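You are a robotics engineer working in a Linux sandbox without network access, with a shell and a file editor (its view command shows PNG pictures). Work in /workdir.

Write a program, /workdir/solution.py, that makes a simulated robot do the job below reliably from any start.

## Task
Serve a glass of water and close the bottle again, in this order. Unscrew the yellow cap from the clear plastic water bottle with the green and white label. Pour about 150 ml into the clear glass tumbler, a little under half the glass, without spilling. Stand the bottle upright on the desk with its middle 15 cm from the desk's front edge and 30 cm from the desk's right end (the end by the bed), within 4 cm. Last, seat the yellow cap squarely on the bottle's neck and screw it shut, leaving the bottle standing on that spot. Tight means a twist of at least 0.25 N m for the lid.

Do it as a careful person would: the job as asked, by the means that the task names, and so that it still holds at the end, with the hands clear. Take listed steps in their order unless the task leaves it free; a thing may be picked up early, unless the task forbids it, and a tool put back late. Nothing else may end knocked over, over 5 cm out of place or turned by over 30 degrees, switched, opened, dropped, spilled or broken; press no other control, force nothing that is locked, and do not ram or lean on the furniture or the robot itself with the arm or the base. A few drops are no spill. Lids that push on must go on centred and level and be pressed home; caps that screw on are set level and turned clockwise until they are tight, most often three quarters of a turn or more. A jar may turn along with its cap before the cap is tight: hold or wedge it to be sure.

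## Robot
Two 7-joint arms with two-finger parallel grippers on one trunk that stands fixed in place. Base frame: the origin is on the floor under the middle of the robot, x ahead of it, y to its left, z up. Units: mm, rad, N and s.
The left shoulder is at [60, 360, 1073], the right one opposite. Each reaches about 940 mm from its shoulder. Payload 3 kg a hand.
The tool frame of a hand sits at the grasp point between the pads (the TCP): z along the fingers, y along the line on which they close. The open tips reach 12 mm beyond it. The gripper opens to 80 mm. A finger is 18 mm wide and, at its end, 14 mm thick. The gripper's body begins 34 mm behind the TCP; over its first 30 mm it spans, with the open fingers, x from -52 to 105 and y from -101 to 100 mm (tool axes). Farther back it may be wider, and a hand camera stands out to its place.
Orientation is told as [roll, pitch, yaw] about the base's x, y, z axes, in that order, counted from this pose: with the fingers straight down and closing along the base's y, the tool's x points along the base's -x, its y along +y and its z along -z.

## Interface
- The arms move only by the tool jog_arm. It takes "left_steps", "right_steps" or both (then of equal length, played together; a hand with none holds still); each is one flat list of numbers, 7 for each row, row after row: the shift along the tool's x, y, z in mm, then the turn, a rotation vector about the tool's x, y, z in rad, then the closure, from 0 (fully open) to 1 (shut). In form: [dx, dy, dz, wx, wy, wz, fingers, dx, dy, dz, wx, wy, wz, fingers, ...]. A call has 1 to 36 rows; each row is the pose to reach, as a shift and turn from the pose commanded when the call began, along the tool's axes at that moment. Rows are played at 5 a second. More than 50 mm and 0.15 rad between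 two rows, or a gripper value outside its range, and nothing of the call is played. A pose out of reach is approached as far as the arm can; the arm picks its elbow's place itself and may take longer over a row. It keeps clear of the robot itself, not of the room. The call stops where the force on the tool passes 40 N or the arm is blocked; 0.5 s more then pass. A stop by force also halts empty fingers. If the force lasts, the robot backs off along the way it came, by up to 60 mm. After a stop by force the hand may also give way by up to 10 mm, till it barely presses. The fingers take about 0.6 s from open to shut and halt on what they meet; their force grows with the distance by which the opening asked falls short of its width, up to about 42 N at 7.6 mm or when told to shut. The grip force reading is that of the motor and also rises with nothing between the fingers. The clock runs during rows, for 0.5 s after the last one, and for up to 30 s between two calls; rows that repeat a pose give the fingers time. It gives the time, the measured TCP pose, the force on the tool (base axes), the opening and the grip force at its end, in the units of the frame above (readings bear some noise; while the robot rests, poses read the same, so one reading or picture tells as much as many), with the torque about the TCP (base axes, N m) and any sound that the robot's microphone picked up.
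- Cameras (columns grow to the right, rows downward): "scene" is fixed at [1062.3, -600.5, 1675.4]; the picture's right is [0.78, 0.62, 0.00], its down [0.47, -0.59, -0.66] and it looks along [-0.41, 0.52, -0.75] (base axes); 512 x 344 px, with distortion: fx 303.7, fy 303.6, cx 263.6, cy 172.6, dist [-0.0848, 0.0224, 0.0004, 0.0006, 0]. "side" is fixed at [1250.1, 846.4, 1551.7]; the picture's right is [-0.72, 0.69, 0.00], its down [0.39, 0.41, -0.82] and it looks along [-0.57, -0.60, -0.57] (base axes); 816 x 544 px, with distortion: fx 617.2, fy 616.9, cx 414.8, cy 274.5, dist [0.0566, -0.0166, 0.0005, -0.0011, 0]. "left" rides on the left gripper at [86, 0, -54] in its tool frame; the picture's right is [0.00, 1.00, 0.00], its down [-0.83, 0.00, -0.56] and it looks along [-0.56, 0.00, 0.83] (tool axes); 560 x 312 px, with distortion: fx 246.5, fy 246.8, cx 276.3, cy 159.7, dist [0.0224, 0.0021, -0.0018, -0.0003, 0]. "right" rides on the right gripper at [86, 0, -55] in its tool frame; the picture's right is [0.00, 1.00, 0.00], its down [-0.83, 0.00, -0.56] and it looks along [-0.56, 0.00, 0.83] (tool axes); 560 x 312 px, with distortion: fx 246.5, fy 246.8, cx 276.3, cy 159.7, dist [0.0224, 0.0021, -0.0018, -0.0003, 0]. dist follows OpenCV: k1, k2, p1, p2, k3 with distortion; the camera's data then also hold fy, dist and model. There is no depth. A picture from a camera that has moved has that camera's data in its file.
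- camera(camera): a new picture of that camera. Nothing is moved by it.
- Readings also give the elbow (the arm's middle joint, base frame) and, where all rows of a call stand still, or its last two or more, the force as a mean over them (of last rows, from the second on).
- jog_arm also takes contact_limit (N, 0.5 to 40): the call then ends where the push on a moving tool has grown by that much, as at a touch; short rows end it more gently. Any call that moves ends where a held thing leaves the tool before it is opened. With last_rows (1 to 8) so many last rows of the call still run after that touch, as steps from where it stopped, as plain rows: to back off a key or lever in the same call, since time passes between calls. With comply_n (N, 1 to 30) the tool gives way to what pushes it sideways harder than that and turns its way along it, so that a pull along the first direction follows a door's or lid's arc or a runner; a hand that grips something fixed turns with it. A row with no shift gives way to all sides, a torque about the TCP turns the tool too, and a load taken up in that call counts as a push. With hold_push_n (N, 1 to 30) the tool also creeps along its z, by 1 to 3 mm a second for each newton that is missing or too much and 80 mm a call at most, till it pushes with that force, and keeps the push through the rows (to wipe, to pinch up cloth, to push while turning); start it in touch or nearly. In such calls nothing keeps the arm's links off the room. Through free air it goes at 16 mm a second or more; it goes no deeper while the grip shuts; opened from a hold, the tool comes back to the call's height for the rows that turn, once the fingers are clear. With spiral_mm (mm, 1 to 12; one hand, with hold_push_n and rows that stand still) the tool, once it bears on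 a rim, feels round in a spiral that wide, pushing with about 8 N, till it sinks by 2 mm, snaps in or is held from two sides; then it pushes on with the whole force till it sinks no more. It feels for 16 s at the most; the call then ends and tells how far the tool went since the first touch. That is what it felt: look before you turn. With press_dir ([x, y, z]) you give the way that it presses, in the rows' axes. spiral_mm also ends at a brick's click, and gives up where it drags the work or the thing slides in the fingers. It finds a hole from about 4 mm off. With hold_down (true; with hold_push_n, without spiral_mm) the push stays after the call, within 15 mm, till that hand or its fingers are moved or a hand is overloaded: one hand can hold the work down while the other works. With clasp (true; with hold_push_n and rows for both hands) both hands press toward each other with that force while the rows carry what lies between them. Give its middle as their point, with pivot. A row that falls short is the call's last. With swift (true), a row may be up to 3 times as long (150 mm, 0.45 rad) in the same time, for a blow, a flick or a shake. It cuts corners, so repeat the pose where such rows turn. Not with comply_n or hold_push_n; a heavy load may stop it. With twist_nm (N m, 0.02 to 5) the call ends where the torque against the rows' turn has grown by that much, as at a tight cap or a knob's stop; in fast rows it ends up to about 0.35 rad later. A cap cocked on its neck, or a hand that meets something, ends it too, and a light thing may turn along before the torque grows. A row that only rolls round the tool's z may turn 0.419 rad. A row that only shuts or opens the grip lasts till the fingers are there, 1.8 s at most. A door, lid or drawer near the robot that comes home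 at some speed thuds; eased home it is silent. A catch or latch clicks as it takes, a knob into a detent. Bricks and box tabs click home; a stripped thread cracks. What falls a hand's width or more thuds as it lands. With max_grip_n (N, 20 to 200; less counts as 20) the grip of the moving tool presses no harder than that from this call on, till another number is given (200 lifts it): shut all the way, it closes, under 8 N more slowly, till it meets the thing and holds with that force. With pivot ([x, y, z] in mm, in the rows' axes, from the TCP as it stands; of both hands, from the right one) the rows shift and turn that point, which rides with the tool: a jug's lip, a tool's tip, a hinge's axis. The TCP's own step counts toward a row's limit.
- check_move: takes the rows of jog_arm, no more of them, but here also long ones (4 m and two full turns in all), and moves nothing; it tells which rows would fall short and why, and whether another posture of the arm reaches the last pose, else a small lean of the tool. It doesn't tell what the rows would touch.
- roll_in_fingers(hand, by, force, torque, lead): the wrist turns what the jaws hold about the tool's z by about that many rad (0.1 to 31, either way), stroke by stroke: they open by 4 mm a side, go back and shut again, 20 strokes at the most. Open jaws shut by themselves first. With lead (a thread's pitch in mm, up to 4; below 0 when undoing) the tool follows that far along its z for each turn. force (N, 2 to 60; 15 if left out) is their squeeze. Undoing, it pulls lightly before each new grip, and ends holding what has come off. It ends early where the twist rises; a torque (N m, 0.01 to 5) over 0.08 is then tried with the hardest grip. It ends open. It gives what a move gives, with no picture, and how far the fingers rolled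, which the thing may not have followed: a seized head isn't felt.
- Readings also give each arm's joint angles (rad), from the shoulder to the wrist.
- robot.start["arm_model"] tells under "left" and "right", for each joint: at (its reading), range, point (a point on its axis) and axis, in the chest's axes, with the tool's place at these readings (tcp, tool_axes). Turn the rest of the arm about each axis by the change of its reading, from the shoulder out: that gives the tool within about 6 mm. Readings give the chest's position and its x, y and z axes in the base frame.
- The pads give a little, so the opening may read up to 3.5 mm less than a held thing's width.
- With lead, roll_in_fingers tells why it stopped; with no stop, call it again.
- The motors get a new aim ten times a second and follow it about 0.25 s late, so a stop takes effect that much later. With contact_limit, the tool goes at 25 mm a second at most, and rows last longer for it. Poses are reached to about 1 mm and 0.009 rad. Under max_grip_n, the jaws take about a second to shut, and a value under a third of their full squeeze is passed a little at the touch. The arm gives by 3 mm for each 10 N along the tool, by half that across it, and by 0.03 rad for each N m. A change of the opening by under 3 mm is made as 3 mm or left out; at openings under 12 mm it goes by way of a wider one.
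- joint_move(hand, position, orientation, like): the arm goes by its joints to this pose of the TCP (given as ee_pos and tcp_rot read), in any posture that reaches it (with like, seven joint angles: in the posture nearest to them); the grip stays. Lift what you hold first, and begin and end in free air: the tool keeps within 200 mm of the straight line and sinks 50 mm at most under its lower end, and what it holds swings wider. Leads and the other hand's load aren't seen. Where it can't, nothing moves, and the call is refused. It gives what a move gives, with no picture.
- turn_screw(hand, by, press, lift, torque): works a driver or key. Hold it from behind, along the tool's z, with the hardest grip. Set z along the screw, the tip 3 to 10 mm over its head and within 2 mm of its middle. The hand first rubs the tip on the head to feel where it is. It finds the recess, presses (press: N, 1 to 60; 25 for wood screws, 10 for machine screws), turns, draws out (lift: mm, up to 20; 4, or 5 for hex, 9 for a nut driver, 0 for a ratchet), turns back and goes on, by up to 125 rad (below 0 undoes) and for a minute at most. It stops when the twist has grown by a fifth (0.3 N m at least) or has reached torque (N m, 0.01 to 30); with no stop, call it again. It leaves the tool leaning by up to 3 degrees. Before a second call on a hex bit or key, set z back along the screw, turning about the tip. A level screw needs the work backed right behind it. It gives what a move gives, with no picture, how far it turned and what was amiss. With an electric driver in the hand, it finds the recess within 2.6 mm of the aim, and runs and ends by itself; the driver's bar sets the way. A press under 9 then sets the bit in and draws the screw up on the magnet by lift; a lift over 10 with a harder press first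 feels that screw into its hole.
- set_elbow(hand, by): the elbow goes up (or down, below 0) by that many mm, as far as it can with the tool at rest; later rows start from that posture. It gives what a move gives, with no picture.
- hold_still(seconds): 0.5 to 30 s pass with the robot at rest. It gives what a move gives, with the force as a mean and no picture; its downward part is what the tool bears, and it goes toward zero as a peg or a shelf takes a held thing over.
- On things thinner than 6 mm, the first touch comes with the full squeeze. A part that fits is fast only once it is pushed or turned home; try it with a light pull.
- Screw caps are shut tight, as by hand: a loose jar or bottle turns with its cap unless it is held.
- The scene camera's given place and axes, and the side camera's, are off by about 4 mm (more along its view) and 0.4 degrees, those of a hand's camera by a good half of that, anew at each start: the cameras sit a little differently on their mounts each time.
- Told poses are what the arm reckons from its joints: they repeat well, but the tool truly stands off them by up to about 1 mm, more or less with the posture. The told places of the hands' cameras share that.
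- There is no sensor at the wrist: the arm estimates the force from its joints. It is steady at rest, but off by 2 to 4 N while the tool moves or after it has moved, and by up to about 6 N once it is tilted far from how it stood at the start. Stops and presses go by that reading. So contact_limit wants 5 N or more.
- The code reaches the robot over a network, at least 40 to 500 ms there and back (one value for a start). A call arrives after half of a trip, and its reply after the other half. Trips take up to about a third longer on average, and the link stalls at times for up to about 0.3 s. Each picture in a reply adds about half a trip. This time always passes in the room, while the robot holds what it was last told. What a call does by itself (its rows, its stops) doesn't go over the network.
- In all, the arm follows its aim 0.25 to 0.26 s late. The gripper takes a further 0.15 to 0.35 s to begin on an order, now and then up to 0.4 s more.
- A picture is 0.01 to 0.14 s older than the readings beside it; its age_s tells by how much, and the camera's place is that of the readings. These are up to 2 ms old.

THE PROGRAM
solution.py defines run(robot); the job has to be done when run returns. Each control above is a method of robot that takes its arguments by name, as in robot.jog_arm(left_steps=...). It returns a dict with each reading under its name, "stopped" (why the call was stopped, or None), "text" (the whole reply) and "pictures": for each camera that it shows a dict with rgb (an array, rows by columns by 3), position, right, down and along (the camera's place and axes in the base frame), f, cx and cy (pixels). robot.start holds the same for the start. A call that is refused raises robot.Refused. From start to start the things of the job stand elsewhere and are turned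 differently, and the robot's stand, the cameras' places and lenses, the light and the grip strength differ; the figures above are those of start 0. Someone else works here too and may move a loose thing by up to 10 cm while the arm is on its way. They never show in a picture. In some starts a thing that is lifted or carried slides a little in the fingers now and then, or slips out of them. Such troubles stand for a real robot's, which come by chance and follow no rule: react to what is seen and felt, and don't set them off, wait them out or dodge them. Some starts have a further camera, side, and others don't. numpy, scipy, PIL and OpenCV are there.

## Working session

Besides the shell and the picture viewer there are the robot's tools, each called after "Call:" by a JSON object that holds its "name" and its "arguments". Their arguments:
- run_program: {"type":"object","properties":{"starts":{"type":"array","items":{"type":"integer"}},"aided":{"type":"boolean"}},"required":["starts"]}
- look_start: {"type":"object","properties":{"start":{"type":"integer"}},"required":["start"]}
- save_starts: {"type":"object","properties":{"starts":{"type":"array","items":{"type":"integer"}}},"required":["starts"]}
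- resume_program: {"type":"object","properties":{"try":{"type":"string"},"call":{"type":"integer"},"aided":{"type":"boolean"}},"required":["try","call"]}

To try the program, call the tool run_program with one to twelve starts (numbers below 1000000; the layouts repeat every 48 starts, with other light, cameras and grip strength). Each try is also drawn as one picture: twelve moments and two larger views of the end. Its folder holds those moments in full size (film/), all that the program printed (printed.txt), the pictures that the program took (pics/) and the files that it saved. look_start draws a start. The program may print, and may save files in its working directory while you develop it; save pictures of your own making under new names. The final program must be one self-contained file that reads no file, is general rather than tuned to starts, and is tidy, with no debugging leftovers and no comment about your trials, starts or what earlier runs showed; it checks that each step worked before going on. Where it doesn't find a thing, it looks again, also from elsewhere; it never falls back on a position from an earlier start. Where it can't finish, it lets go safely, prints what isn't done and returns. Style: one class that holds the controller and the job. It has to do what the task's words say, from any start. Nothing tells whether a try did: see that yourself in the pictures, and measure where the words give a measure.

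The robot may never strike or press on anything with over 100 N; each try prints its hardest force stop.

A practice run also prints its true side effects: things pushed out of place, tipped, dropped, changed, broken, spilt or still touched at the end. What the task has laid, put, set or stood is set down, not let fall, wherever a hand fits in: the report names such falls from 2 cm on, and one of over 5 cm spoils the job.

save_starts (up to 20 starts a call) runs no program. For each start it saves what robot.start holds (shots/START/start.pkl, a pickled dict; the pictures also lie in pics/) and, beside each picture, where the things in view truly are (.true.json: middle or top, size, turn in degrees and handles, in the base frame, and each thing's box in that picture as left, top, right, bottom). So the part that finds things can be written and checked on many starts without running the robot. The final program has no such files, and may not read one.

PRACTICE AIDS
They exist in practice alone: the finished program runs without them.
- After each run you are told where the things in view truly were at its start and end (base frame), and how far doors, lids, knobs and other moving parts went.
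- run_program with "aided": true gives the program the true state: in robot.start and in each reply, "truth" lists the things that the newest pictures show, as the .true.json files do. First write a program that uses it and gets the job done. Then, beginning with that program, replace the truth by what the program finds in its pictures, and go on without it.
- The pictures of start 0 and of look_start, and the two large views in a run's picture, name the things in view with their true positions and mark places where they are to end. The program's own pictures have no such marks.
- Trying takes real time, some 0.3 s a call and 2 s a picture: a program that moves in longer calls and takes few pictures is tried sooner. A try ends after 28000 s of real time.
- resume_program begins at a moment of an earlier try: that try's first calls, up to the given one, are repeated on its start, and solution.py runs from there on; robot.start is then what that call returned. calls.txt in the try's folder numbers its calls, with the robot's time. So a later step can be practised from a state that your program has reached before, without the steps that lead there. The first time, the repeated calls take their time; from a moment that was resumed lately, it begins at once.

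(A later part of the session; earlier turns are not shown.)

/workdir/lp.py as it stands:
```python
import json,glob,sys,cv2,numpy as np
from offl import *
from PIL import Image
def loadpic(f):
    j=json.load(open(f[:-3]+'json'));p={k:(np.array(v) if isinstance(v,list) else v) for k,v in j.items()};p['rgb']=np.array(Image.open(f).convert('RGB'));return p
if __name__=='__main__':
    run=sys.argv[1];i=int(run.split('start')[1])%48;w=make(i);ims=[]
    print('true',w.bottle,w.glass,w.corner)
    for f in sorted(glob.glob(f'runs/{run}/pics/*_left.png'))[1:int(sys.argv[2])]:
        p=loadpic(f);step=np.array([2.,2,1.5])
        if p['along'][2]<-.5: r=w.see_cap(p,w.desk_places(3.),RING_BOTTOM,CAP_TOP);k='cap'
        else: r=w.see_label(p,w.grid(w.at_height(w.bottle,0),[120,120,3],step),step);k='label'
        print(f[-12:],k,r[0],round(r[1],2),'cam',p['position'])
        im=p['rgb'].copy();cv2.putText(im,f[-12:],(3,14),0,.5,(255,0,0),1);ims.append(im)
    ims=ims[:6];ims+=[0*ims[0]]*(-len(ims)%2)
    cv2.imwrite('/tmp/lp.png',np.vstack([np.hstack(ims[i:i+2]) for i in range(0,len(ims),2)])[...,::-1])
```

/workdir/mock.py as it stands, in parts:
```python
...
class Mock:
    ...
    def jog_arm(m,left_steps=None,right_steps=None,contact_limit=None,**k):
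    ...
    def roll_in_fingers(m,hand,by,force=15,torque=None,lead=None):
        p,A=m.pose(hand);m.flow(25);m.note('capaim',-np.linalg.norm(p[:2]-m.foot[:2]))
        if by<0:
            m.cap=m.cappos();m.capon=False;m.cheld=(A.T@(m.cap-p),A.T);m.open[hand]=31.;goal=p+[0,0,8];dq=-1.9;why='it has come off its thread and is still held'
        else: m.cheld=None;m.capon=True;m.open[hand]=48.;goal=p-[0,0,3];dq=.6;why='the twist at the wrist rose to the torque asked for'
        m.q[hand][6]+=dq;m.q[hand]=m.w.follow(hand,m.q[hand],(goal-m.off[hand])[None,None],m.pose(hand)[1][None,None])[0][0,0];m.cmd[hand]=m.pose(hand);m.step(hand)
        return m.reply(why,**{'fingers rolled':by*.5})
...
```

Call:
{"name": "run_program", "arguments": {"starts": [168,192,195,196,198,200,203,204,206,211,216,234]}}

```text
start 168: the program ran to its end; ended at 247 s after 156 calls; force stops 0; side effects: none; picture: runs/044_start168/film.png
truly, at the start (base frame, mm): water bottle middle [849.0, 185.0, 886.0], turned -90.0 degrees; tumbler middle [843.0, -82.0, 826.0], turned -55.0 degrees; front desk strip top [805.0, 185.0, 780.0], turned -90.0 degrees; lid middle [849.0, 185.0, 990.0], turned -90.0 degrees
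truly, at the end (base frame, mm): water bottle middle [804.0, -171.0, 886.0], turned -103.0 degrees; tumbler middle [843.0, -82.0, 826.0], turned -55.0 degrees; front desk strip top [805.0, 185.0, 780.0], turned -90.0 degrees; lid middle [804.0, -171.0, 990.0], turned -55.0 degrees
truly, parts that move: lower blue folder cover turns from 0 (shut) to 178 (open) degrees: -0 at the start, -0 to -0 on the way, -0 at the end; upper blue folder cover turns from 0 (shut) to 178 (open) degrees: -0 at the start, -0 to -0 on the way, -0 at the end; yellow folder cover turns from 0 (shut) to 178 (open) degrees: -0 at the start, -0 to -0 on the way, -0 at the end; number pad zero key slides from 0 (shut) to 3 (open) mm: -0 at the start, -0 to -0 on the way, -0 at the end; right key slides from 0 (shut) to 3 (open) mm: -0 at the start, -0 to -0 on the way, -0 at the end; right ctrl key slides from 0 (shut) to 3 (open) mm: -0 at the start, -0 to -0 on the way, -0 at the end

start 192: the program ran to its end; ended at 241 s after 153 calls; force stops 0; side effects: none; picture: runs/044_start192/film.png
truly, at the start (base frame, mm): water bottle middle [736.0, 247.0, 886.0], turned 19.0 degrees; tumbler middle [823.0, -245.0, 826.0], turned 112.0 degrees; front desk strip top [705.0, 135.0, 780.0], turned -90.0 degrees; lid middle [736.0, 247.0, 990.0], turned 18.0 degrees
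truly, at the end (base frame, mm): water bottle middle [730.0, -229.0, 886.0], turned -21.0 degrees; tumbler middle [823.0, -245.0, 826.0], turned 112.0 degrees; front desk strip top [705.0, 135.0, 780.0], turned -90.0 degrees; lid middle [730.0, -229.0, 990.0], turned -13.0 degrees
truly, parts that move: lower blue folder cover turns from 0 (shut) to 178 (open) degrees: -0 at the start, -0 to -0 on the way, -0 at the end; upper blue folder cover turns from 0 (shut) to 178 (open) degrees: -0 at the start, -0 to -0 on the way, -0 at the end; yellow folder cover turns from 0 (shut) to 178 (open) degrees: -0 at the start, -0 to -0 on the way, -0 at the end; left key slides from 0 (shut) to 3 (open) mm: -0 at the start, -0 to -0 on the way, -0 at the end; down key slides from 0 (shut) to 3 (open) mm: -0 at the start, -0 to -0 on the way, -0 at the end; right key slides from 0 (shut) to 3 (open) mm: -0 at the start, -0 to -0 on the way, -0 at the end; number pad zero key slides from 0 (shut) to 3 (open) mm: -0 at the start, -0 to -0 on the way, -0 at the end; up key slides from 0 (shut) to 3 (open) mm: -0 at the start, -0 to -0 on the way, -0 at the end

start 195: the program ran to its end; ended at 296 s after 152 calls; force stops 0; side effects: none; picture: runs/044_start195/film.png
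truly, at the start (base frame, mm): water bottle middle [664.0, 468.0, 886.0], turned -72.0 degrees; tumbler middle [865.0, -62.0, 826.0], turned -135.0 degrees; front desk strip top [755.0, 185.0, 780.0], turned -90.0 degrees; lid middle [664.0, 468.0, 990.0], turned -72.0 degrees
truly, at the end (base frame, mm): water bottle middle [767.0, -181.0, 886.0], turned -110.0 degrees; tumbler middle [865.0, -62.0, 826.0], turned -135.0 degrees; front desk strip top [755.0, 185.0, 780.0], turned -90.0 degrees; lid middle [767.0, -181.0, 990.0], turned -46.0 degrees
truly, parts that move: lower blue folder cover turns from 0 (shut) to 178 (open) degrees: -0 at the start, -0 to -0 on the way, -0 at the end; upper blue folder cover turns from 0 (shut) to 178 (open) degrees: -0 at the start, -0 to -0 on the way, -0 at the end; yellow folder cover turns from 0 (shut) to 178 (open) degrees: -0 at the start, -0 to -0 on the way, -0 at the end; number pad zero key slides from 0 (shut) to 3 (open) mm: -0 at the start, -0 to -0 on the way, -0 at the end; right key slides from 0 (shut) to 3 (open) mm: -0 at the start, -0 to -0 on the way, -0 at the end; number pad dot key slides from 0 (shut) to 3 (open) mm: -0 at the start, -0 to -0 on the way, -0 at the end; down key slides from 0 (shut) to 3 (open) mm: -0 at the start, -0 to -0 on the way, -0 at the end; left key slides from 0 (shut) to 3 (open) mm: -0 at the start, -0 to -0 on the way, -0 at the end

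start 196: the program ran to its end; ended at 244 s after 148 calls; force stops 0; side effects: none; picture: runs/044_start196/film.png
truly, at the start (base frame, mm): water bottle middle [711.0, 265.0, 886.0], turned -91.0 degrees; tumbler middle [766.0, 5.0, 826.0], turned -15.0 degrees; front desk strip top [805.0, 185.0, 780.0], turned -90.0 degrees; lid middle [711.0, 265.0, 990.0], turned -91.0 degrees
truly, at the end (base frame, mm): water bottle middle [810.0, -176.0, 886.0], turned -108.0 degrees; tumbler middle [766.0, 5.0, 826.0], turned -15.0 degrees; front desk strip top [805.0, 185.0, 780.0], turned -90.0 degrees; lid middle [810.0, -176.0, 990.0], turned -64.0 degrees
truly, parts that move: lower blue folder cover turns from 0 (shut) to 178 (open) degrees: -0 at the start, -0 to -0 on the way, -0 at the end; upper blue folder cover turns from 0 (shut) to 178 (open) degrees: -0 at the start, -0 to -0 on the way, -0 at the end; number pad zero key slides from 0 (shut) to 3 (open) mm: -0 at the start, -0 to -0 on the way, -0 at the end; number pad dot key slides from 0 (shut) to 3 (open) mm: -0 at the start, -0 to -0 on the way, -0 at the end; number pad enter key slides from 0 (shut) to 3 (open) mm: -0 at the start, -0 to -0 on the way, -0 at the end; yellow folder cover turns from 0 (shut) to 178 (open) degrees: -0 at the start, -0 to -0 on the way, -0 at the end

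start 198: the program ran to its end; ended at 249 s after 160 calls; force stops 0; side effects: none; picture: runs/044_start198/film.png
truly, at the start (base frame, mm): water bottle middle [713.0, 237.0, 886.0], turned 109.0 degrees; tumbler middle [705.0, 7.0, 826.0], turned -74.0 degrees; front desk strip top [755.0, 185.0, 780.0], turned -90.0 degrees; lid middle [713.0, 237.0, 990.0], turned 109.0 degrees
truly, at the end (base frame, mm): water bottle middle [765.0, -184.0, 886.0], turned 107.0 degrees; tumbler middle [705.0, 7.0, 826.0], turned -74.0 degrees; front desk strip top [755.0, 185.0, 780.0], turned -90.0 degrees; lid middle [765.0, -184.0, 990.0], turned 103.0 degrees
truly, parts that move: lower blue folder cover turns from 0 (shut) to 178 (open) degrees: -0 at the start, -0 to -0 on the way, -0 at the end; upper blue folder cover turns from 0 (shut) to 178 (open) degrees: -0 at the start, -0 to -0 on the way, -0 at the end; yellow folder cover turns from 0 (shut) to 178 (open) degrees: -0 at the start, -0 to -0 on the way, -0 at the end; number pad zero key slides from 0 (shut) to 3 (open) mm: -0 at the start, -0 to -0 on the way, -0 at the end; right key slides from 0 (shut) to 3 (open) mm: -0 at the start, -0 to -0 on the way, -0 at the end; number pad dot key slides from 0 (shut) to 3 (open) mm: -0 at the start, -0 to -0 on the way, -0 at the end; down key slides from 0 (shut) to 3 (open) mm: -0 at the start, -0 to -0 on the way, -0 at the end; left key slides from 0 (shut) to 3 (open) mm: -0 at the start, -0 to -0 on the way, -0 at the end

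start 200: the program ran to its end; ended at 241 s after 141 calls; force stops 0; side effects: none; picture: runs/044_start200/film.png
truly, at the start (base frame, mm): water bottle middle [715.0, 103.0, 886.0], turned 150.0 degrees; tumbler middle [861.0, -8.0, 826.0], turned -75.0 degrees; front desk strip top [805.0, 135.0, 780.0], turned -90.0 degrees; lid middle [715.0, 103.0, 990.0], turned 150.0 degrees
truly, at the end (base frame, mm): water bottle middle [796.0, -211.0, 886.0], turned 135.0 degrees; tumbler middle [861.0, -8.0, 826.0], turned -75.0 degrees; front desk strip top [805.0, 135.0, 780.0], turned -90.0 degrees; lid middle [796.0, -211.0, 990.0], turned -137.0 degrees
truly, parts that move: lower blue folder cover turns from 0 (shut) to 178 (open) degrees: -0 at the start, -0 to -0 on the way, -0 at the end; upper blue folder cover turns from 0 (shut) to 178 (open) degrees: -0 at the start, -0 to -0 on the way, -0 at the end; number pad zero key slides from 0 (shut) to 3 (open) mm: -0 at the start, -0 to -0 on the way, -0 at the end; right key slides from 0 (shut) to 3 (open) mm: -0 at the start, -0 to -0 on the way, -0 at the end; down key slides from 0 (shut) to 3 (open) mm: -0 at the start, -0 to -0 on the way, -0 at the end; number pad dot key slides from 0 (shut) to 3 (open) mm: -0 at the start, -0 to -0 on the way, -0 at the end; left key slides from 0 (shut) to 3 (open) mm: -0 at the start, -0 to -0 on the way, -0 at the end; yellow folder cover turns from 0 (shut) to 178 (open) degrees: -0 at the start, -0 to -0 on the way, -0 at the end

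start 203: the program ran to its end; ended at 228 s after 151 calls; force stops 0; side effects: none; picture: runs/044_start203/film.png
truly, at the start (base frame, mm): water bottle middle [705.0, 155.0, 886.0], turned -108.0 degrees; tumbler middle [771.0, 20.0, 826.0], turned 5.0 degrees; front desk strip top [805.0, 185.0, 780.0], turned -90.0 degrees; lid middle [705.0, 155.0, 990.0], turned -108.0 degrees
truly, at the end (base frame, mm): water bottle middle [809.0, -167.0, 886.0], turned -119.0 degrees; tumbler middle [771.0, 20.0, 826.0], turned 5.0 degrees; front desk strip top [805.0, 185.0, 780.0], turned -90.0 degrees; lid middle [809.0, -167.0, 990.0], turned -63.0 degrees
truly, parts that move: lower blue folder cover turns from 0 (shut) to 178 (open) degrees: -0 at the start, -0 to -0 on the way, -0 at the end; upper blue folder cover turns from 0 (shut) to 178 (open) degrees: -0 at the start, -0 to -0 on the way, -0 at the end; number pad zero key slides from 0 (shut) to 3 (open) mm: -0 at the start, -0 to -0 on the way, -0 at the end; number pad enter key slides from 0 (shut) to 3 (open) mm: -0 at the start, -0 to -0 on the way, -0 at the end; yellow folder cover turns from 0 (shut) to 178 (open) degrees: -0 at the start, -0 to -0 on the way, -0 at the end

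start 204: the program ran to its end; ended at 272 s after 161 calls; force stops 0; side effects: none; picture: runs/044_start204/film.png
truly, at the start (base frame, mm): water bottle middle [649.0, 271.0, 886.0], turned 3.0 degrees; tumbler middle [690.0, -28.0, 826.0], turned -27.0 degrees; front desk strip top [755.0, 185.0, 780.0], turned -90.0 degrees; lid middle [649.0, 271.0, 990.0], turned 3.0 degrees
truly, at the end (base frame, mm): water bottle middle [765.0, -176.0, 886.0], turned -39.0 degrees; tumbler middle [690.0, -28.0, 826.0], turned -27.0 degrees; front desk strip top [755.0, 185.0, 780.0], turned -90.0 degrees; lid middle [765.0, -176.0, 990.0], turned 145.0 degrees
truly, parts that move: lower blue folder cover turns from 0 (shut) to 178 (open) degrees: -0 at the start, -0 to -0 on the way, -0 at the end; upper blue folder cover turns from 0 (shut) to 178 (open) degrees: -0 at the start, -0 to -0 on the way, -0 at the end; number pad zero key slides from 0 (shut) to 3 (open) mm: -0 at the start, -0 to -0 on the way, -0 at the end; right key slides from 0 (shut) to 3 (open) mm: -0 at the start, -0 to -0 on the way, -0 at the end; number pad dot key slides from 0 (shut) to 3 (open) mm: -0 at the start, -0 to -0 on the way, -0 at the end; down key slides from 0 (shut) to 3 (open) mm: -0 at the start, -0 to -0 on the way, -0 at the end; number pad enter key slides from 0 (shut) to 3 (open) mm: -0 at the start, -0 to -0 on the way, -0 at the end; number pad one key slides from 0 (shut) to 3 (open) mm: -0 at the start, -0 to -0 on the way, -0 at the end

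start 206: the program ran to its end; ended at 280 s after 150 calls; force stops 0; side effects: none; picture: runs/044_start206/film.png
truly, at the start (base frame, mm): water bottle middle [712.0, 126.0, 886.0], turned 165.0 degrees; tumbler middle [669.0, 11.0, 826.0], turned 46.0 degrees; front desk strip top [755.0, 135.0, 780.0], turned -90.0 degrees; lid middle [712.0, 126.0, 990.0], turned 165.0 degrees
truly, at the end (base frame, mm): water bottle middle [760.0, -220.0, 886.0], turned 158.0 degrees; tumbler middle [669.0, 11.0, 826.0], turned 46.0 degrees; front desk strip top [755.0, 135.0, 780.0], turned -90.0 degrees; lid middle [760.0, -220.0, 990.0], turned -168.0 degrees
truly, parts that move: lower blue folder cover turns from 0 (shut) to 178 (open) degrees: -0 at the start, -0 to -0 on the way, -0 at the end; upper blue folder cover turns from 0 (shut) to 178 (open) degrees: -0 at the start, -0 to -0 on the way, -0 at the end; yellow folder cover turns from 0 (shut) to 178 (open) degrees: -0 at the start, -0 to -0 on the way, -0 at the end; number pad zero key slides from 0 (shut) to 3 (open) mm: -0 at the start, -0 to -0 on the way, -0 at the end; number pad dot key slides from 0 (shut) to 3 (open) mm: -0 at the start, -0 to -0 on the way, -0 at the end; number pad enter key slides from 0 (shut) to 3 (open) mm: -0 at the start, -0 to -0 on the way, -0 at the end; number pad one key slides from 0 (shut) to 3 (open) mm: -0 at the start, -0 to -0 on the way, -0 at the end; number pad four key slides from 0 (shut) to 3 (open) mm: -0 at the start, -0 to -0 on the way, -0 at the end

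start 211: the program ran to its end; ended at 242 s after 138 calls; force stops 1, the hardest at 40 N; side effects: none; picture: runs/044_start211/film.png
truly, at the start (base frame, mm): water bottle middle [646.0, 126.0, 886.0], turned -100.0 degrees; tumbler middle [779.0, 30.0, 826.0], turned 76.0 degrees; front desk strip top [755.0, 185.0, 780.0], turned -90.0 degrees; lid middle [646.0, 126.0, 990.0], turned -100.0 degrees
truly, at the end (base frame, mm): water bottle middle [771.0, -188.0, 886.0], turned -110.0 degrees; tumbler middle [779.0, 30.0, 826.0], turned 76.0 degrees; front desk strip top [755.0, 185.0, 780.0], turned -90.0 degrees; lid middle [771.0, -188.0, 990.0], turned -103.0 degrees
truly, parts that move: lower blue folder cover turns from 0 (shut) to 178 (open) degrees: -0 at the start, -0 to -0 on the way, -0 at the end; upper blue folder cover turns from 0 (shut) to 178 (open) degrees: -0 at the start, -0 to -0 on the way, -0 at the end; yellow folder cover turns from 0 (shut) to 178 (open) degrees: -0 at the start, -0 to -0 on the way, -0 at the end; number pad zero key slides from 0 (shut) to 3 (open) mm: -0 at the start, -0 to -0 on the way, -0 at the end; number pad enter key slides from 0 (shut) to 3 (open) mm: -0 at the start, -0 to -0 on the way, -0 at the end; number pad one key slides from 0 (shut) to 3 (open) mm: -0 at the start, -0 to -0 on the way, -0 at the end; number pad two key slides from 0 (shut) to 3 (open) mm: -0 at the start, -0 to -0 on the way, -0 at the end; number pad four key slides from 0 (shut) to 3 (open) mm: -0 at the start, -0 to -0 on the way, -0 at the end

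start 216: the program ran to its end; ended at 250 s after 143 calls; force stops 0; side effects: none; picture: runs/044_start216/film.png
truly, at the start (base frame, mm): water bottle middle [849.0, 185.0, 886.0], turned -90.0 degrees; tumbler middle [843.0, -82.0, 826.0], turned -55.0 degrees; front desk strip top [805.0, 185.0, 780.0], turned -90.0 degrees; lid middle [849.0, 185.0, 990.0], turned -90.0 degrees
truly, at the end (base frame, mm): water bottle middle [803.0, -173.0, 886.0], turned -103.0 degrees; tumbler middle [843.0, -82.0, 826.0], turned -55.0 degrees; front desk strip top [805.0, 185.0, 780.0], turned -90.0 degrees; lid middle [803.0, -173.0, 990.0], turned -59.0 degrees
truly, parts that move: lower blue folder cover turns from 0 (shut) to 178 (open) degrees: -0 at the start, -0 to -0 on the way, -0 at the end; upper blue folder cover turns from 0 (shut) to 178 (open) degrees: -0 at the start, -0 to -0 on the way, -0 at the end; yellow folder cover turns from 0 (shut) to 178 (open) degrees: -0 at the start, -0 to -0 on the way, -0 at the end; number pad zero key slides from 0 (shut) to 3 (open) mm: -0 at the start, -0 to -0 on the way, -0 at the end; right key slides from 0 (shut) to 3 (open) mm: -0 at the start, -0 to -0 on the way, -0 at the end; down key slides from 0 (shut) to 3 (open) mm: -0 at the start, -0 to -0 on the way, -0 at the end; right ctrl key slides from 0 (shut) to 3 (open) mm: -0 at the start, -0 to -0 on the way, -0 at the end

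start 234: the program ran to its end; ended at 262 s after 153 calls; force stops 0; side effects: none; picture: runs/044_start234/film.png
truly, at the start (base frame, mm): water bottle middle [662.0, 298.0, 886.0], turned -98.0 degrees; tumbler middle [687.0, 91.0, 826.0], turned 155.0 degrees; front desk strip top [755.0, 235.0, 780.0], turned -90.0 degrees; lid middle [662.0, 298.0, 990.0], turned -98.0 degrees
truly, at the end (base frame, mm): water bottle middle [777.0, -136.0, 886.0], turned -106.0 degrees; tumbler middle [687.0, 91.0, 826.0], turned 155.0 degrees; front desk strip top [755.0, 235.0, 780.0], turned -90.0 degrees; lid middle [777.0, -136.0, 990.0], turned -109.0 degrees
truly, parts that move: lower blue folder cover turns from 0 (shut) to 178 (open) degrees: -0 at the start, -0 to -0 on the way, -0 at the end; upper blue folder cover turns from 0 (shut) to 178 (open) degrees: -0 at the start, -0 to -0 on the way, -0 at the end; yellow folder cover turns from 0 (shut) to 178 (open) degrees: -0 at the start, -0 to -0 on the way, -0 at the end; right key slides from 0 (shut) to 3 (open) mm: -0 at the start, -0 to -0 on the way, -0 at the end; down key slides from 0 (shut) to 3 (open) mm: -0 at the start, -0 to -0 on the way, -0 at the end; number pad zero key slides from 0 (shut) to 3 (open) mm: -0 at the start, -0 to -0 on the way, -0 at the end; number pad dot key slides from 0 (shut) to 3 (open) mm: -0 at the start, -0 to -0 on the way, -0 at the end
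```

```bash
cd /workdir && cmp solution.py final_v4.py && echo same; for d in runs/044_*; do echo "$d: $(cat $d/printed.txt | tr '\n' ' ')"; done; cat wl2.py; python3 wl2.py 'runs/044_*'; cat ev2.py
```

```text
same
runs/044_start168: 
runs/044_start192: 
runs/044_start195: 
runs/044_start196: 
runs/044_start198: 
runs/044_start200: 
runs/044_start203: 
runs/044_start204: 
runs/044_start206: 
runs/044_start211: 
runs/044_start216: 
runs/044_start234: 
from lp import *
rows=[]
for run in sorted(glob.glob(sys.argv[1])):
    i=int(run.split('start')[1])%48;w=make(i);g=w.glass.copy()
    best=None
    for hand in ('right','left'):
        F=sorted(glob.glob(f'{run}/pics/*_{hand}.png'));P=[np.array(json.load(open(f[:-3]+'json'))['position']) for f in F]
        for k in range(5,len(F)):
            if all(np.linalg.norm(P[k]-P[k-j])<1 for j in range(1,6)) and (best is None or F[k][-13:]>best[-13:] or True): best=F[k]
    p=loadpic(best)
    u,v=w.project(p,w.at_height(g,50)).astype(int);k=w.pixels_per_mm(p,g,50)
    a,b=int(58*k),int(72*k);S=150/a
    im=np.pad(p['rgb'],((100,100),(100,100),(0,0)))[v+100-b:v+100+b,u+100-a:u+100+a]
    im=cv2.resize(im,None,fx=S,fy=S,interpolation=cv2.INTER_CUBIC)
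    im=(255*(im/255.)**0.7).astype(np.uint8)
    lev=55.5;rad=np.interp(lev,[WELL_FLOOR,GLASS_HEIGHT],WELL_RADII)
    for rr,ll,col in ((rad,lev,(255,0,0)),(GLASS_RIM,92,(0,255,0))):
      for q in w.arcs(p,g[None],rr,ll,np.arange(0,360,24))[0]: cv2.circle(im,tuple(np.round((q-[u-a,v-b]+.5)*S-.5).astype(int)),1,col,-1)
    im=cv2.resize(np.ascontiguousarray(im[::-1,::-1]),(300,372))
    cv2.putText(im,run[5:],(3,14),0,.5,(255,0,0),1);rows.append(im)
n=4;rows+=[0*rows[0]]*(-len(rows)%n)
cv2.imwrite('/tmp/af.png',np.vstack([np.hstack(rows[i:i+n]) for i in range(0,len(rows),n)])[...,::-1])
from lp import *
run=sys.argv[1];ims=[]
for f in sorted(glob.glob(f'runs/{run}/pics/*_left.png')+glob.glob(f'runs/{run}/pics/*_right.png'))[eval(sys.argv[2])]:
    p=loadpic(f);print(f[-13:],np.round(p['position'],1),np.round(p['along'],2))
    im=cv2.resize(p['rgb'],None,fx=.7,fy=.7,interpolation=cv2.INTER_AREA);im=(255*(im/255.)**.75).astype(np.uint8)
    cv2.putText(im,f.split('/')[-1][:-4],(3,14),0,.5,(255,0,0),1);ims.append(im)
ims+=[0*ims[0]]*(-len(ims)%3)
cv2.imwrite('/tmp/lp.png',np.vstack([np.hstack(ims[i:i+3]) for i in range(0,len(ims),3)])[...,::-1])
```

```bash
cd /workdir && awk '{printf "%s %s %s | ", $1,$2,$4} NR%6==0{print ""}' runs/044_start211/calls.txt; ls runs/044_start211/pics | grep png | tr '\n' ' '; ls runs/044_start211/film
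```

```text
1 1.2 jog_arm | 2 1.4 camera | 3 4.6 jog_arm | 4 4.7 camera | 5 6.7 jog_arm | 6 6.8 camera | 
7 10.2 jog_arm | 8 18.2 jog_arm | 9 18.4 camera | 10 23.3 jog_arm | 11 23.6 camera | 12 27.6 jog_arm | 
13 27.8 camera | 14 32.5 joint_move | 15 34.6 jog_arm | 16 34.7 camera | 17 38.1 jog_arm | 18 38.2 camera | 
19 40.2 jog_arm | 20 40.3 camera | 21 41.6 jog_arm | 22 43.5 jog_arm | 23 43.6 camera | 24 46.1 jog_arm | 
25 46.3 camera | 26 49.9 jog_arm | 27 50.0 camera | 28 52.0 jog_arm | 29 53.7 jog_arm | 30 78.2 roll_in_fingers | 
31 79.5 jog_arm | 32 81.2 jog_arm | 33 81.3 camera | 34 86.3 jog_arm | 35 87.9 jog_arm | 36 89.2 jog_arm | 
37 90.4 jog_arm | 38 90.5 camera | 39 95.7 jog_arm | 40 95.8 camera | 41 97.2 jog_arm | 42 98.5 jog_arm | 
43 99.7 jog_arm | 44 101.0 jog_arm | 45 102.2 jog_arm | 46 103.5 jog_arm | 47 104.7 jog_arm | 48 104.8 camera | 
49 107.3 jog_arm | 50 107.4 camera | 51 109.8 jog_arm | 52 114.4 jog_arm | 53 114.5 camera | 54 114.8 camera | 
55 115.9 jog_arm | 56 116.0 camera | 57 117.1 jog_arm | 58 117.3 camera | 59 118.4 jog_arm | 60 118.5 camera | 
61 119.6 jog_arm | 62 119.8 camera | 63 120.9 jog_arm | 64 121.0 camera | 65 122.1 jog_arm | 66 122.2 camera | 
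67 123.4 jog_arm | 68 123.5 camera | 69 124.6 jog_arm | 70 124.7 camera | 71 125.8 jog_arm | 72 126.1 camera | 
73 127.2 jog_arm | 74 127.4 camera | 75 128.5 jog_arm | 76 128.6 camera | 77 129.8 jog_arm | 78 129.9 camera | 
79 131.0 jog_arm | 80 131.1 camera | 81 132.2 jog_arm | 82 132.3 camera | 83 133.5 jog_arm | 84 133.6 camera | 
85 134.7 jog_arm | 86 134.8 camera | 87 135.9 jog_arm | 88 136.1 camera | 89 137.2 jog_arm | 90 137.3 camera | 
91 138.4 jog_arm | 92 138.6 camera | 93 142.9 jog_arm | 94 143.0 camera | 95 145.8 jog_arm | 96 146.7 jog_arm | 
97 147.9 jog_arm | 98 149.3 jog_arm | 99 150.6 jog_arm | 100 151.8 jog_arm | 101 153.1 jog_arm | 102 154.3 jog_arm | 
103 155.5 jog_arm | 104 155.7 camera | 105 158.2 jog_arm | 106 159.4 jog_arm | 107 161.4 jog_arm | 108 162.3 jog_arm | 
109 162.4 camera | 110 164.4 jog_arm | 111 164.5 camera | 112 165.9 jog_arm | 113 167.7 jog_arm | 114 167.8 camera | 
115 170.8 jog_arm | 116 170.9 camera | 117 172.1 jog_arm | 118 173.5 jog_arm | 119 175.4 jog_arm | 120 176.4 jog_arm | 
121 180.0 jog_arm | 122 180.2 camera | 123 181.5 jog_arm | 124 181.6 camera | 125 182.6 jog_arm | 126 184.6 jog_arm | 
127 184.7 camera | 128 188.8 jog_arm | 129 188.9 camera | 130 227.5 roll_in_fingers | 131 228.6 jog_arm | 132 229.8 jog_arm | 
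133 229.9 camera | 134 233.1 jog_arm | 135 234.4 jog_arm | 136 239.0 jog_arm | 137 241.8 jog_arm | 138 241.9 camera | 
000_left.png 000_right.png 000_scene.png 000_side.png 002_right.png 004_right.png 007_left.png 011_right.png 014_right.png 016_right.png 020_left.png 023_left.png 025_left.png 029_left.png 031_right.png 034_right.png 041_right.png 047_right.png 050_right.png 059_left.png 062_right.png 066_left.png 067_right.png 069_right.png 071_right.png 073_right.png 075_right.png 078_right.png 080_right.png 082_right.png 084_right.png 086_right.png 089_right.png 091_right.png 093_right.png 095_right.png 097_right.png 099_right.png 102_right.png 104_right.png 106_right.png 108_right.png 111_left.png 122_left.png 128_left.png 130_left.png 133_left.png 136_right.png 143_right.png 145_right.png 148_right.png 150_right.png 155_right.png 161_right.png 00_0s.png
01_18s.png
02_33s.png
03_50s.png
04_86s.png
05_101s.png
06_114s.png
07_127s.png
08_143s.png
09_168s.png
10_228s.png
11_242s.png
```

View /workdir/runs/044_start211/film.png

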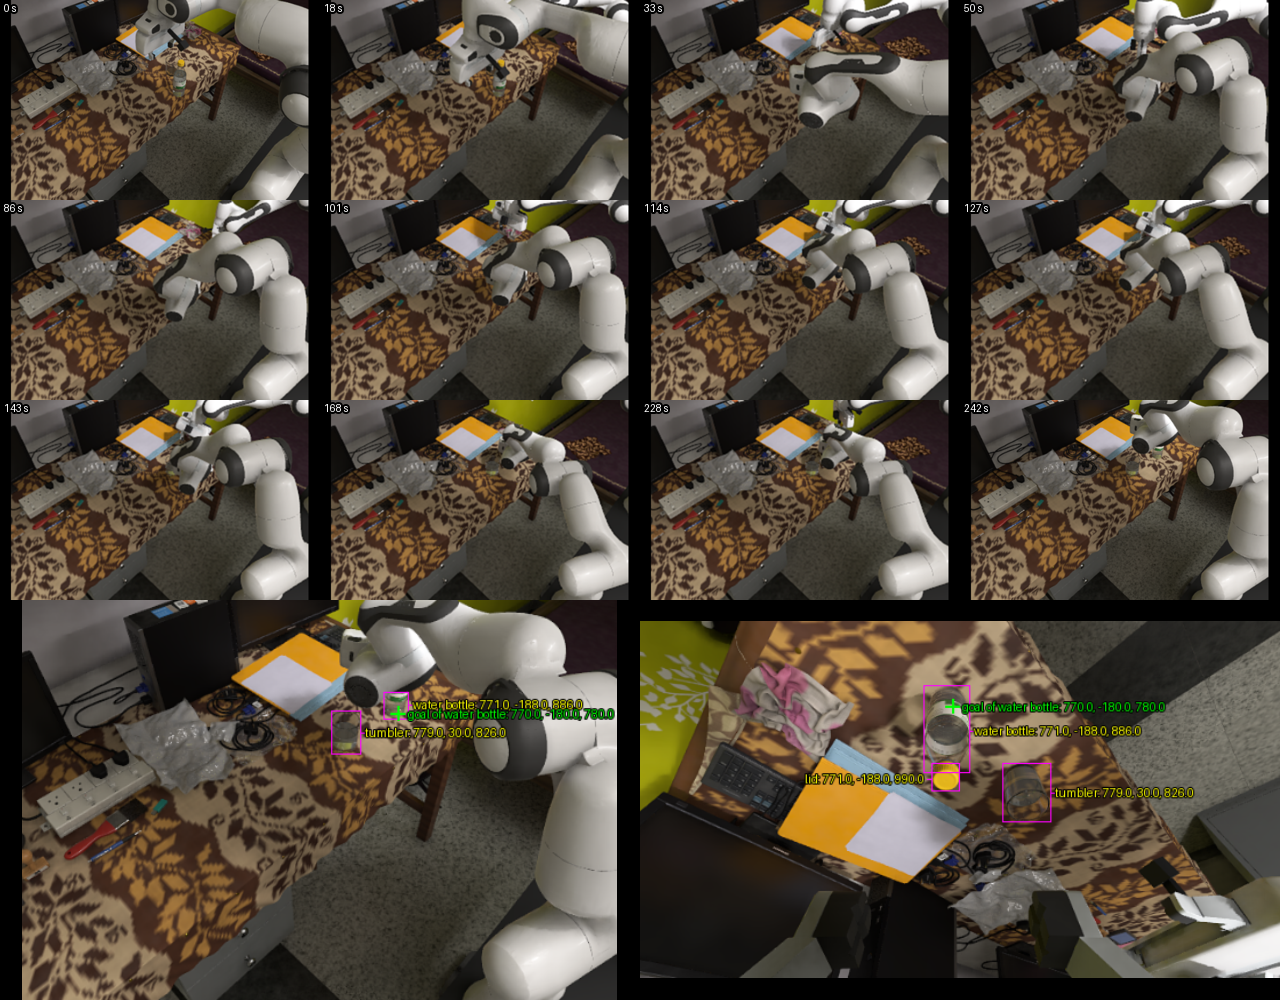

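View /tmp/af.png

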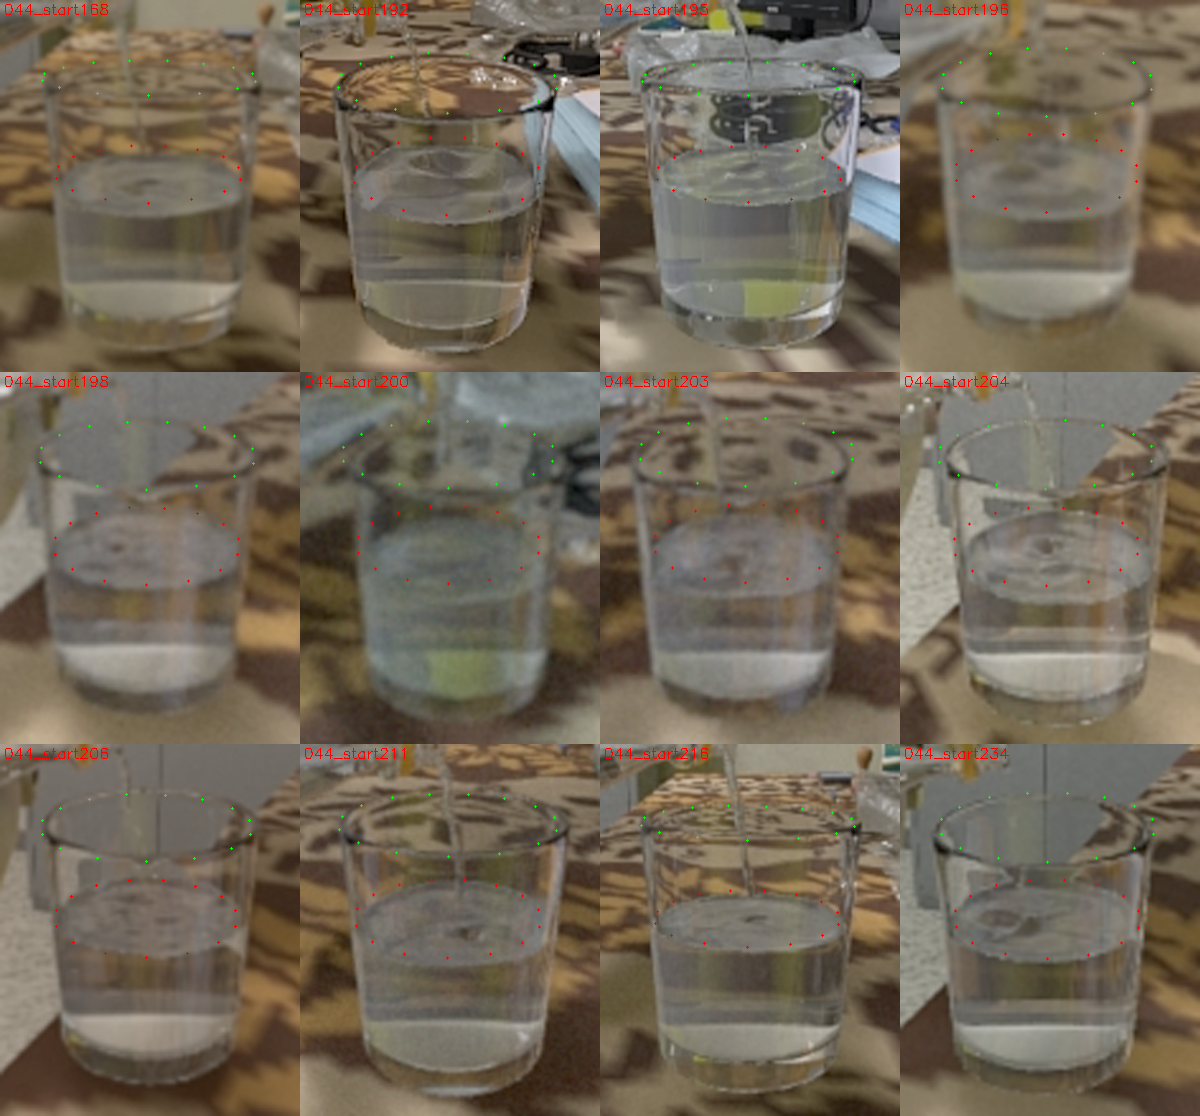

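```bash
cd /workdir && cat > solution.py <<'EOF'
def run(robot):
    print(robot.start["text"])
EOF
```

```text
(no output)
```

Call:
{"name": "resume_program", "arguments": {"try": "044_start211", "call": 30}}

```text
start 211: the program ran to its end; ended at 78 s after 0 calls; force stops 0; side effects: water is still touched; water/cap is still touched; picture: runs/045_start211/film.png
truly, at the start (base frame, mm): water bottle middle [646.0, 126.0, 886.0], turned -100.0 degrees; tumbler middle [779.0, 30.0, 826.0], turned 76.0 degrees; front desk strip top [755.0, 185.0, 780.0], turned -90.0 degrees; lid middle [646.0, 126.0, 990.0], turned -100.0 degrees
truly, at the end (base frame, mm): water bottle middle [645.0, 126.0, 887.0], turned -100.0 degrees; tumbler middle [779.0, 30.0, 826.0], turned 76.0 degrees; front desk strip top [755.0, 185.0, 780.0], turned -90.0 degrees; lid middle [645.0, 126.0, 999.0], turned -40.0 degrees; near power lead middle [986.0, 203.0, 786.0]; crumpled plastic bag middle [996.0, 188.0, 784.0], its own corners [[909.0, 290.0, 787.0], [919.0, 102.0, 780.0], [1080.0, 84.0, 781.0], [1078.0, 283.0, 780.0]], 80% lying open; near lead plug middle [1009.0, 183.0, 800.0], turned 35.0 degrees; near lead connector middle [1054.0, 218.0, 789.0], turned -174.0 degrees
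truly, parts that move: lower blue folder cover turns from 0 (shut) to 178 (open) degrees: -0 at the start, -0 to -0 on the way, -0 at the end; upper blue folder cover turns from 0 (shut) to 178 (open) degrees: -0 at the start, -0 to -0 on the way, -0 at the end; yellow folder cover turns from 0 (shut) to 178 (open) degrees: -0 at the start, -0 to -0 on the way, -0 at the end
t: 78.2
left_ee_pos: [636.7, 136.5, 911.7]
left_tcp_rot: [-0.009, -1.431, -0.937]
left_contact_force: [1.7, 0.1, -2.1]
left_wrist_torque: [-0.33, 0.03, -0.49]
left_grip_width: 55.4
left_finger_force: 17.8
left_joint angles: [0.194, 0.412, -0.005, 2.267, 2.279, 1.11, -2.789]
left_elbow: [258.1, 321.1, 1330.0]
right_ee_pos: [644.1, 126.3, 1001.9]
right_tcp_rot: [0.002, -0.001, -1.993]
right_contact_force: [-0.8, 0.0, -0.7]
right_wrist_torque: [0.15, -0.14, 0.05]
right_grip_width: 30.7
right_finger_force: 18.8
right_joint angles: [0.291, 0.897, 0.714, 1.059, -0.552, 1.36, -3.374]
right_elbow: [317.9, -225.9, 1221.0]
chest position: [-0.1, 0.1, 1073.1]
chest axes: [[1.0, 0.0, 0.0], [0.0, 1.0, 0.0], [0.0, 0.0, 1.0]]
fingers rolled: -7.33
strokes: 3
stopped: it has come off its thread and is still held
```

Call:
{"name": "resume_program", "arguments": {"try": "044_start211", "call": 130}}

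```text
start 211: the program ran to its end; ended at 225 s after 0 calls; force stops 0; side effects: water is still touched; picture: runs/046_start211/film.png
truly, at the start (base frame, mm): water bottle middle [646.0, 126.0, 886.0], turned -100.0 degrees; tumbler middle [779.0, 30.0, 826.0], turned 76.0 degrees; front desk strip top [755.0, 185.0, 780.0], turned -90.0 degrees; lid middle [646.0, 126.0, 990.0], turned -100.0 degrees
truly, at the end (base frame, mm): water bottle middle [772.0, -187.0, 887.0], turned -109.0 degrees; tumbler middle [779.0, 30.0, 826.0], turned 76.0 degrees; front desk strip top [755.0, 185.0, 780.0], turned -90.0 degrees; lid middle [772.0, -187.0, 990.0], turned 2.0 degrees; pink rag middle [969.0, -367.0, 788.0], its own corners [[887.0, -301.0, 781.0], [935.0, -423.0, 781.0], [1046.0, -442.0, 785.0], [1047.0, -290.0, 781.0]], 46% lying open; lower blue folder cover middle [1074.0, -113.0, 796.0], turned to -0.0 degrees (shut 0.0, open 178.0); lower blue folder middle [1073.0, -113.0, 794.0], turned -86.0 degrees; upper blue folder cover middle [1089.0, -106.0, 801.0], turned to -0.0 degrees (shut 0.0, open 178.0); upper blue folder middle [1088.0, -106.0, 799.0], turned -86.0 degrees; video lead middle [1057.0, 4.0, 784.0]; bottom paper sheet middle [1088.0, -37.0, 805.0], its own corners [[976.0, 53.0, 794.0], [989.0, -142.0, 795.0], [1200.0, -128.0, 816.0], [1186.0, 68.0, 815.0]], 100% lying open; top paper sheet middle [1089.0, -36.0, 806.0], its own corners [[974.0, 51.0, 794.0], [994.0, -144.0, 796.0], [1204.0, -122.0, 817.0], [1183.0, 73.0, 815.0]], 100% lying open; middle paper sheet middle [1090.0, -35.0, 806.0], its own corners [[972.0, 48.0, 794.0], [998.0, -146.0, 797.0], [1207.0, -117.0, 817.0], [1181.0, 77.0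, 815.0]], 100% lying open; yellow folder middle [1120.0, -103.0, 805.0], turned -84.0 degrees; yellow folder cover middle [1121.0, -103.0, 807.0], turned to -0.0 degrees (shut 0.0, open 178.0); keyboard cord middle [1138.0, -230.0, 789.0]
truly, parts that move: number pad zero key slides from 0 (shut) to 3 (open) mm: -0 at the start, -0 to -0 on the way, -0 at the end; right key slides from 0 (shut) to 3 (open) mm: -0 at the start, -0 to -0 on the way, -0 at the end; down key slides from 0 (shut) to 3 (open) mm: -0 at the start, -0 to -0 on the way, -0 at the end; number pad enter key slides from 0 (shut) to 3 (open) mm: -0 at the start, -0 to -0 on the way, -0 at the end; number pad one key slides from 0 (shut) to 3 (open) mm: -0 at the start, -0 to -0 on the way, -0 at the end; number pad two key slides from 0 (shut) to 3 (open) mm: -0 at the start, -0 to -0 on the way, -0 at the end; number pad three key slides from 0 (shut) to 3 (open) mm: -0 at the start, -0 to -0 on the way, -0 at the end; up key slides from 0 (shut) to 3 (open) mm: -0 at the start, -0 to -0 on the way, -0 at the end
t: 224.5
left_ee_pos: [765.6, -174.5, 914.7]
left_tcp_rot: [0.005, -1.435, -1.124]
left_contact_force: [0.9, 0.3, -0.9]
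left_mean force: [0.97, 0.23, -1.36]
left_wrist_torque: [-0.28, -0.04, -0.48]
left_grip_width: 55.4
left_finger_force: 17.9
left_joint angles: [0.539, 1.086, 0.099, 1.063, 2.143, 0.621, -2.419]
left_elbow: [328.9, 190.0, 1146.9]
right_ee_pos: [772.5, -186.2, 997.2]
right_tcp_rot: [0.002, -0.002, 0.836]
right_contact_force: [-0.5, 0.4, -1.1]
right_mean force: [-0.44, 0.46, -1.23]
right_wrist_torque: [0.0, -0.18, 0.0]
right_grip_width: 47.6
right_finger_force: 0.0
right_joint angles: [0.112, 0.665, 0.178, 1.3, -0.117, 1.187, -0.539]
right_elbow: [315.1, -316.2, 1272.0]
chest position: [-0.1, 0.1, 1073.1]
chest axes: [[1.0, 0.0, 0.0], [0.0, 1.0, 0.0], [0.0, 0.0, 1.0]]
fingers rolled: 4.381
strokes: 5
stopped: the twist at the wrist rose to the torque asked for
```

```bash
cd /workdir && cp final_v4.py solution.py
```

```text
(no output)
```

```bash
cd /workdir && python3 ev2.py 044_start211 "slice(-12,None)"
```

```text
/111_left.png [638.1  45.4 854.6] [ 0.48 -0.76  0.45]
/122_left.png [ 737.6 -117.1  855.2] [ 0.39 -0.81  0.44]
/128_left.png [713.4 -66.6 834.7] [ 0.39 -0.81  0.44]
/130_left.png [ 730.  -101.3  834.8] [ 0.39 -0.81  0.44]
/133_left.png [ 737.6 -114.   835.9] [ 0.39 -0.81  0.44]
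136_right.png [ 671.4 -401.8  886.7] [ 0.51  0.25 -0.83]
143_right.png [ 689.3 -216.  1081.9] [ 0.51  0.25 -0.83]
145_right.png [ 696.  -222.6 1073.9] [ 0.51  0.24 -0.82]
148_right.png [ 695.3 -222.4 1063.8] [ 0.51  0.25 -0.83]
150_right.png [ 695.1 -225.6 1058.1] [ 0.51  0.25 -0.82]
155_right.png [ 727.5 -262.8 1088.8] [ 0.28  0.5  -0.82]
161_right.png [ 618.  -328.2 1262.3] [ 0.48  0.48 -0.73]
```

View /tmp/lp.png

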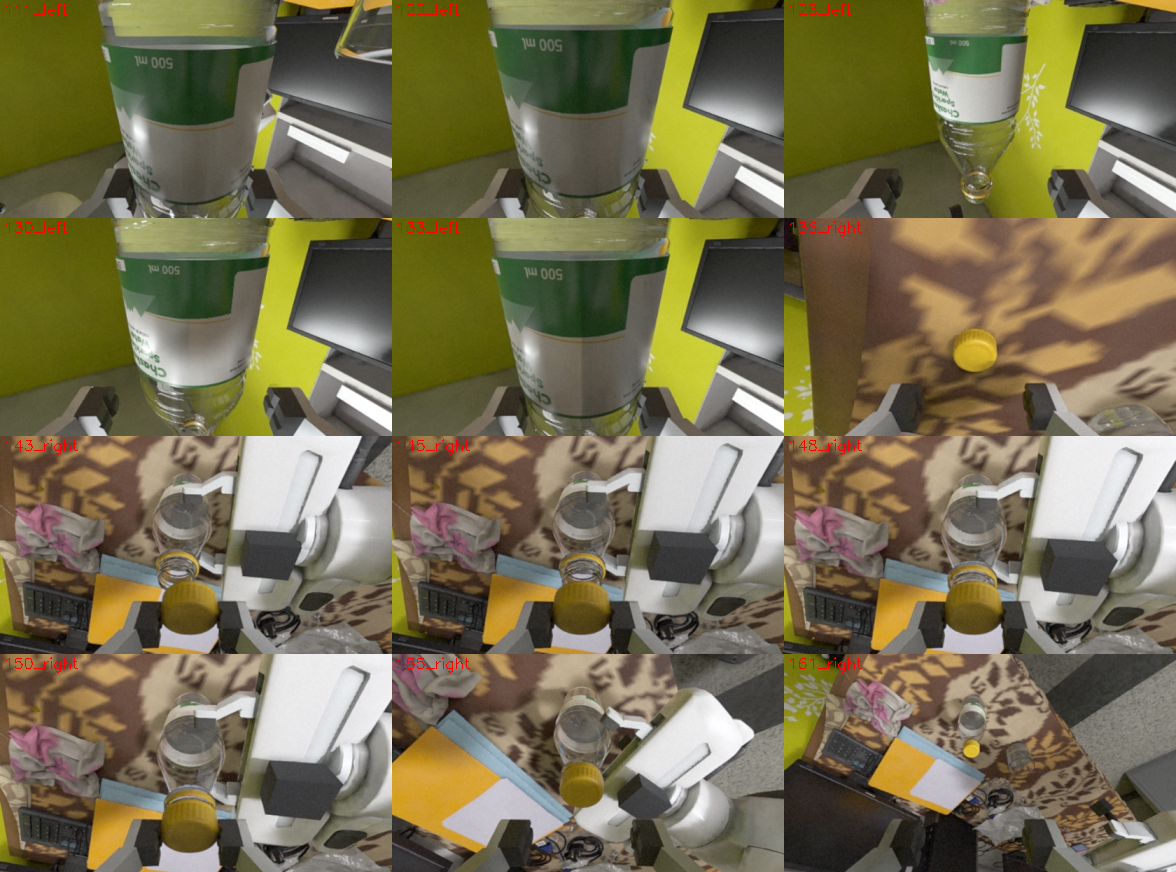

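```bash
cd /workdir && cat > solution.py <<'EOF'
def show(r):
    print(" | ".join(l for l in r["text"].split("\n") if not l.startswith(("chest", "left_joint", "right_joint", "left_elbow", "right_elbow"))))
def run(robot):
    show(robot.start)
    show(robot.jog_arm(right_steps=[0, 0, 0, 0, 0, 0, 1.0], hold_push_n=6, spiral_mm=6))
    show(robot.roll_in_fingers(hand="right", by=12.0, force=20, torque=0.45, lead=3.0))
EOF
```

```text
(no output)
```

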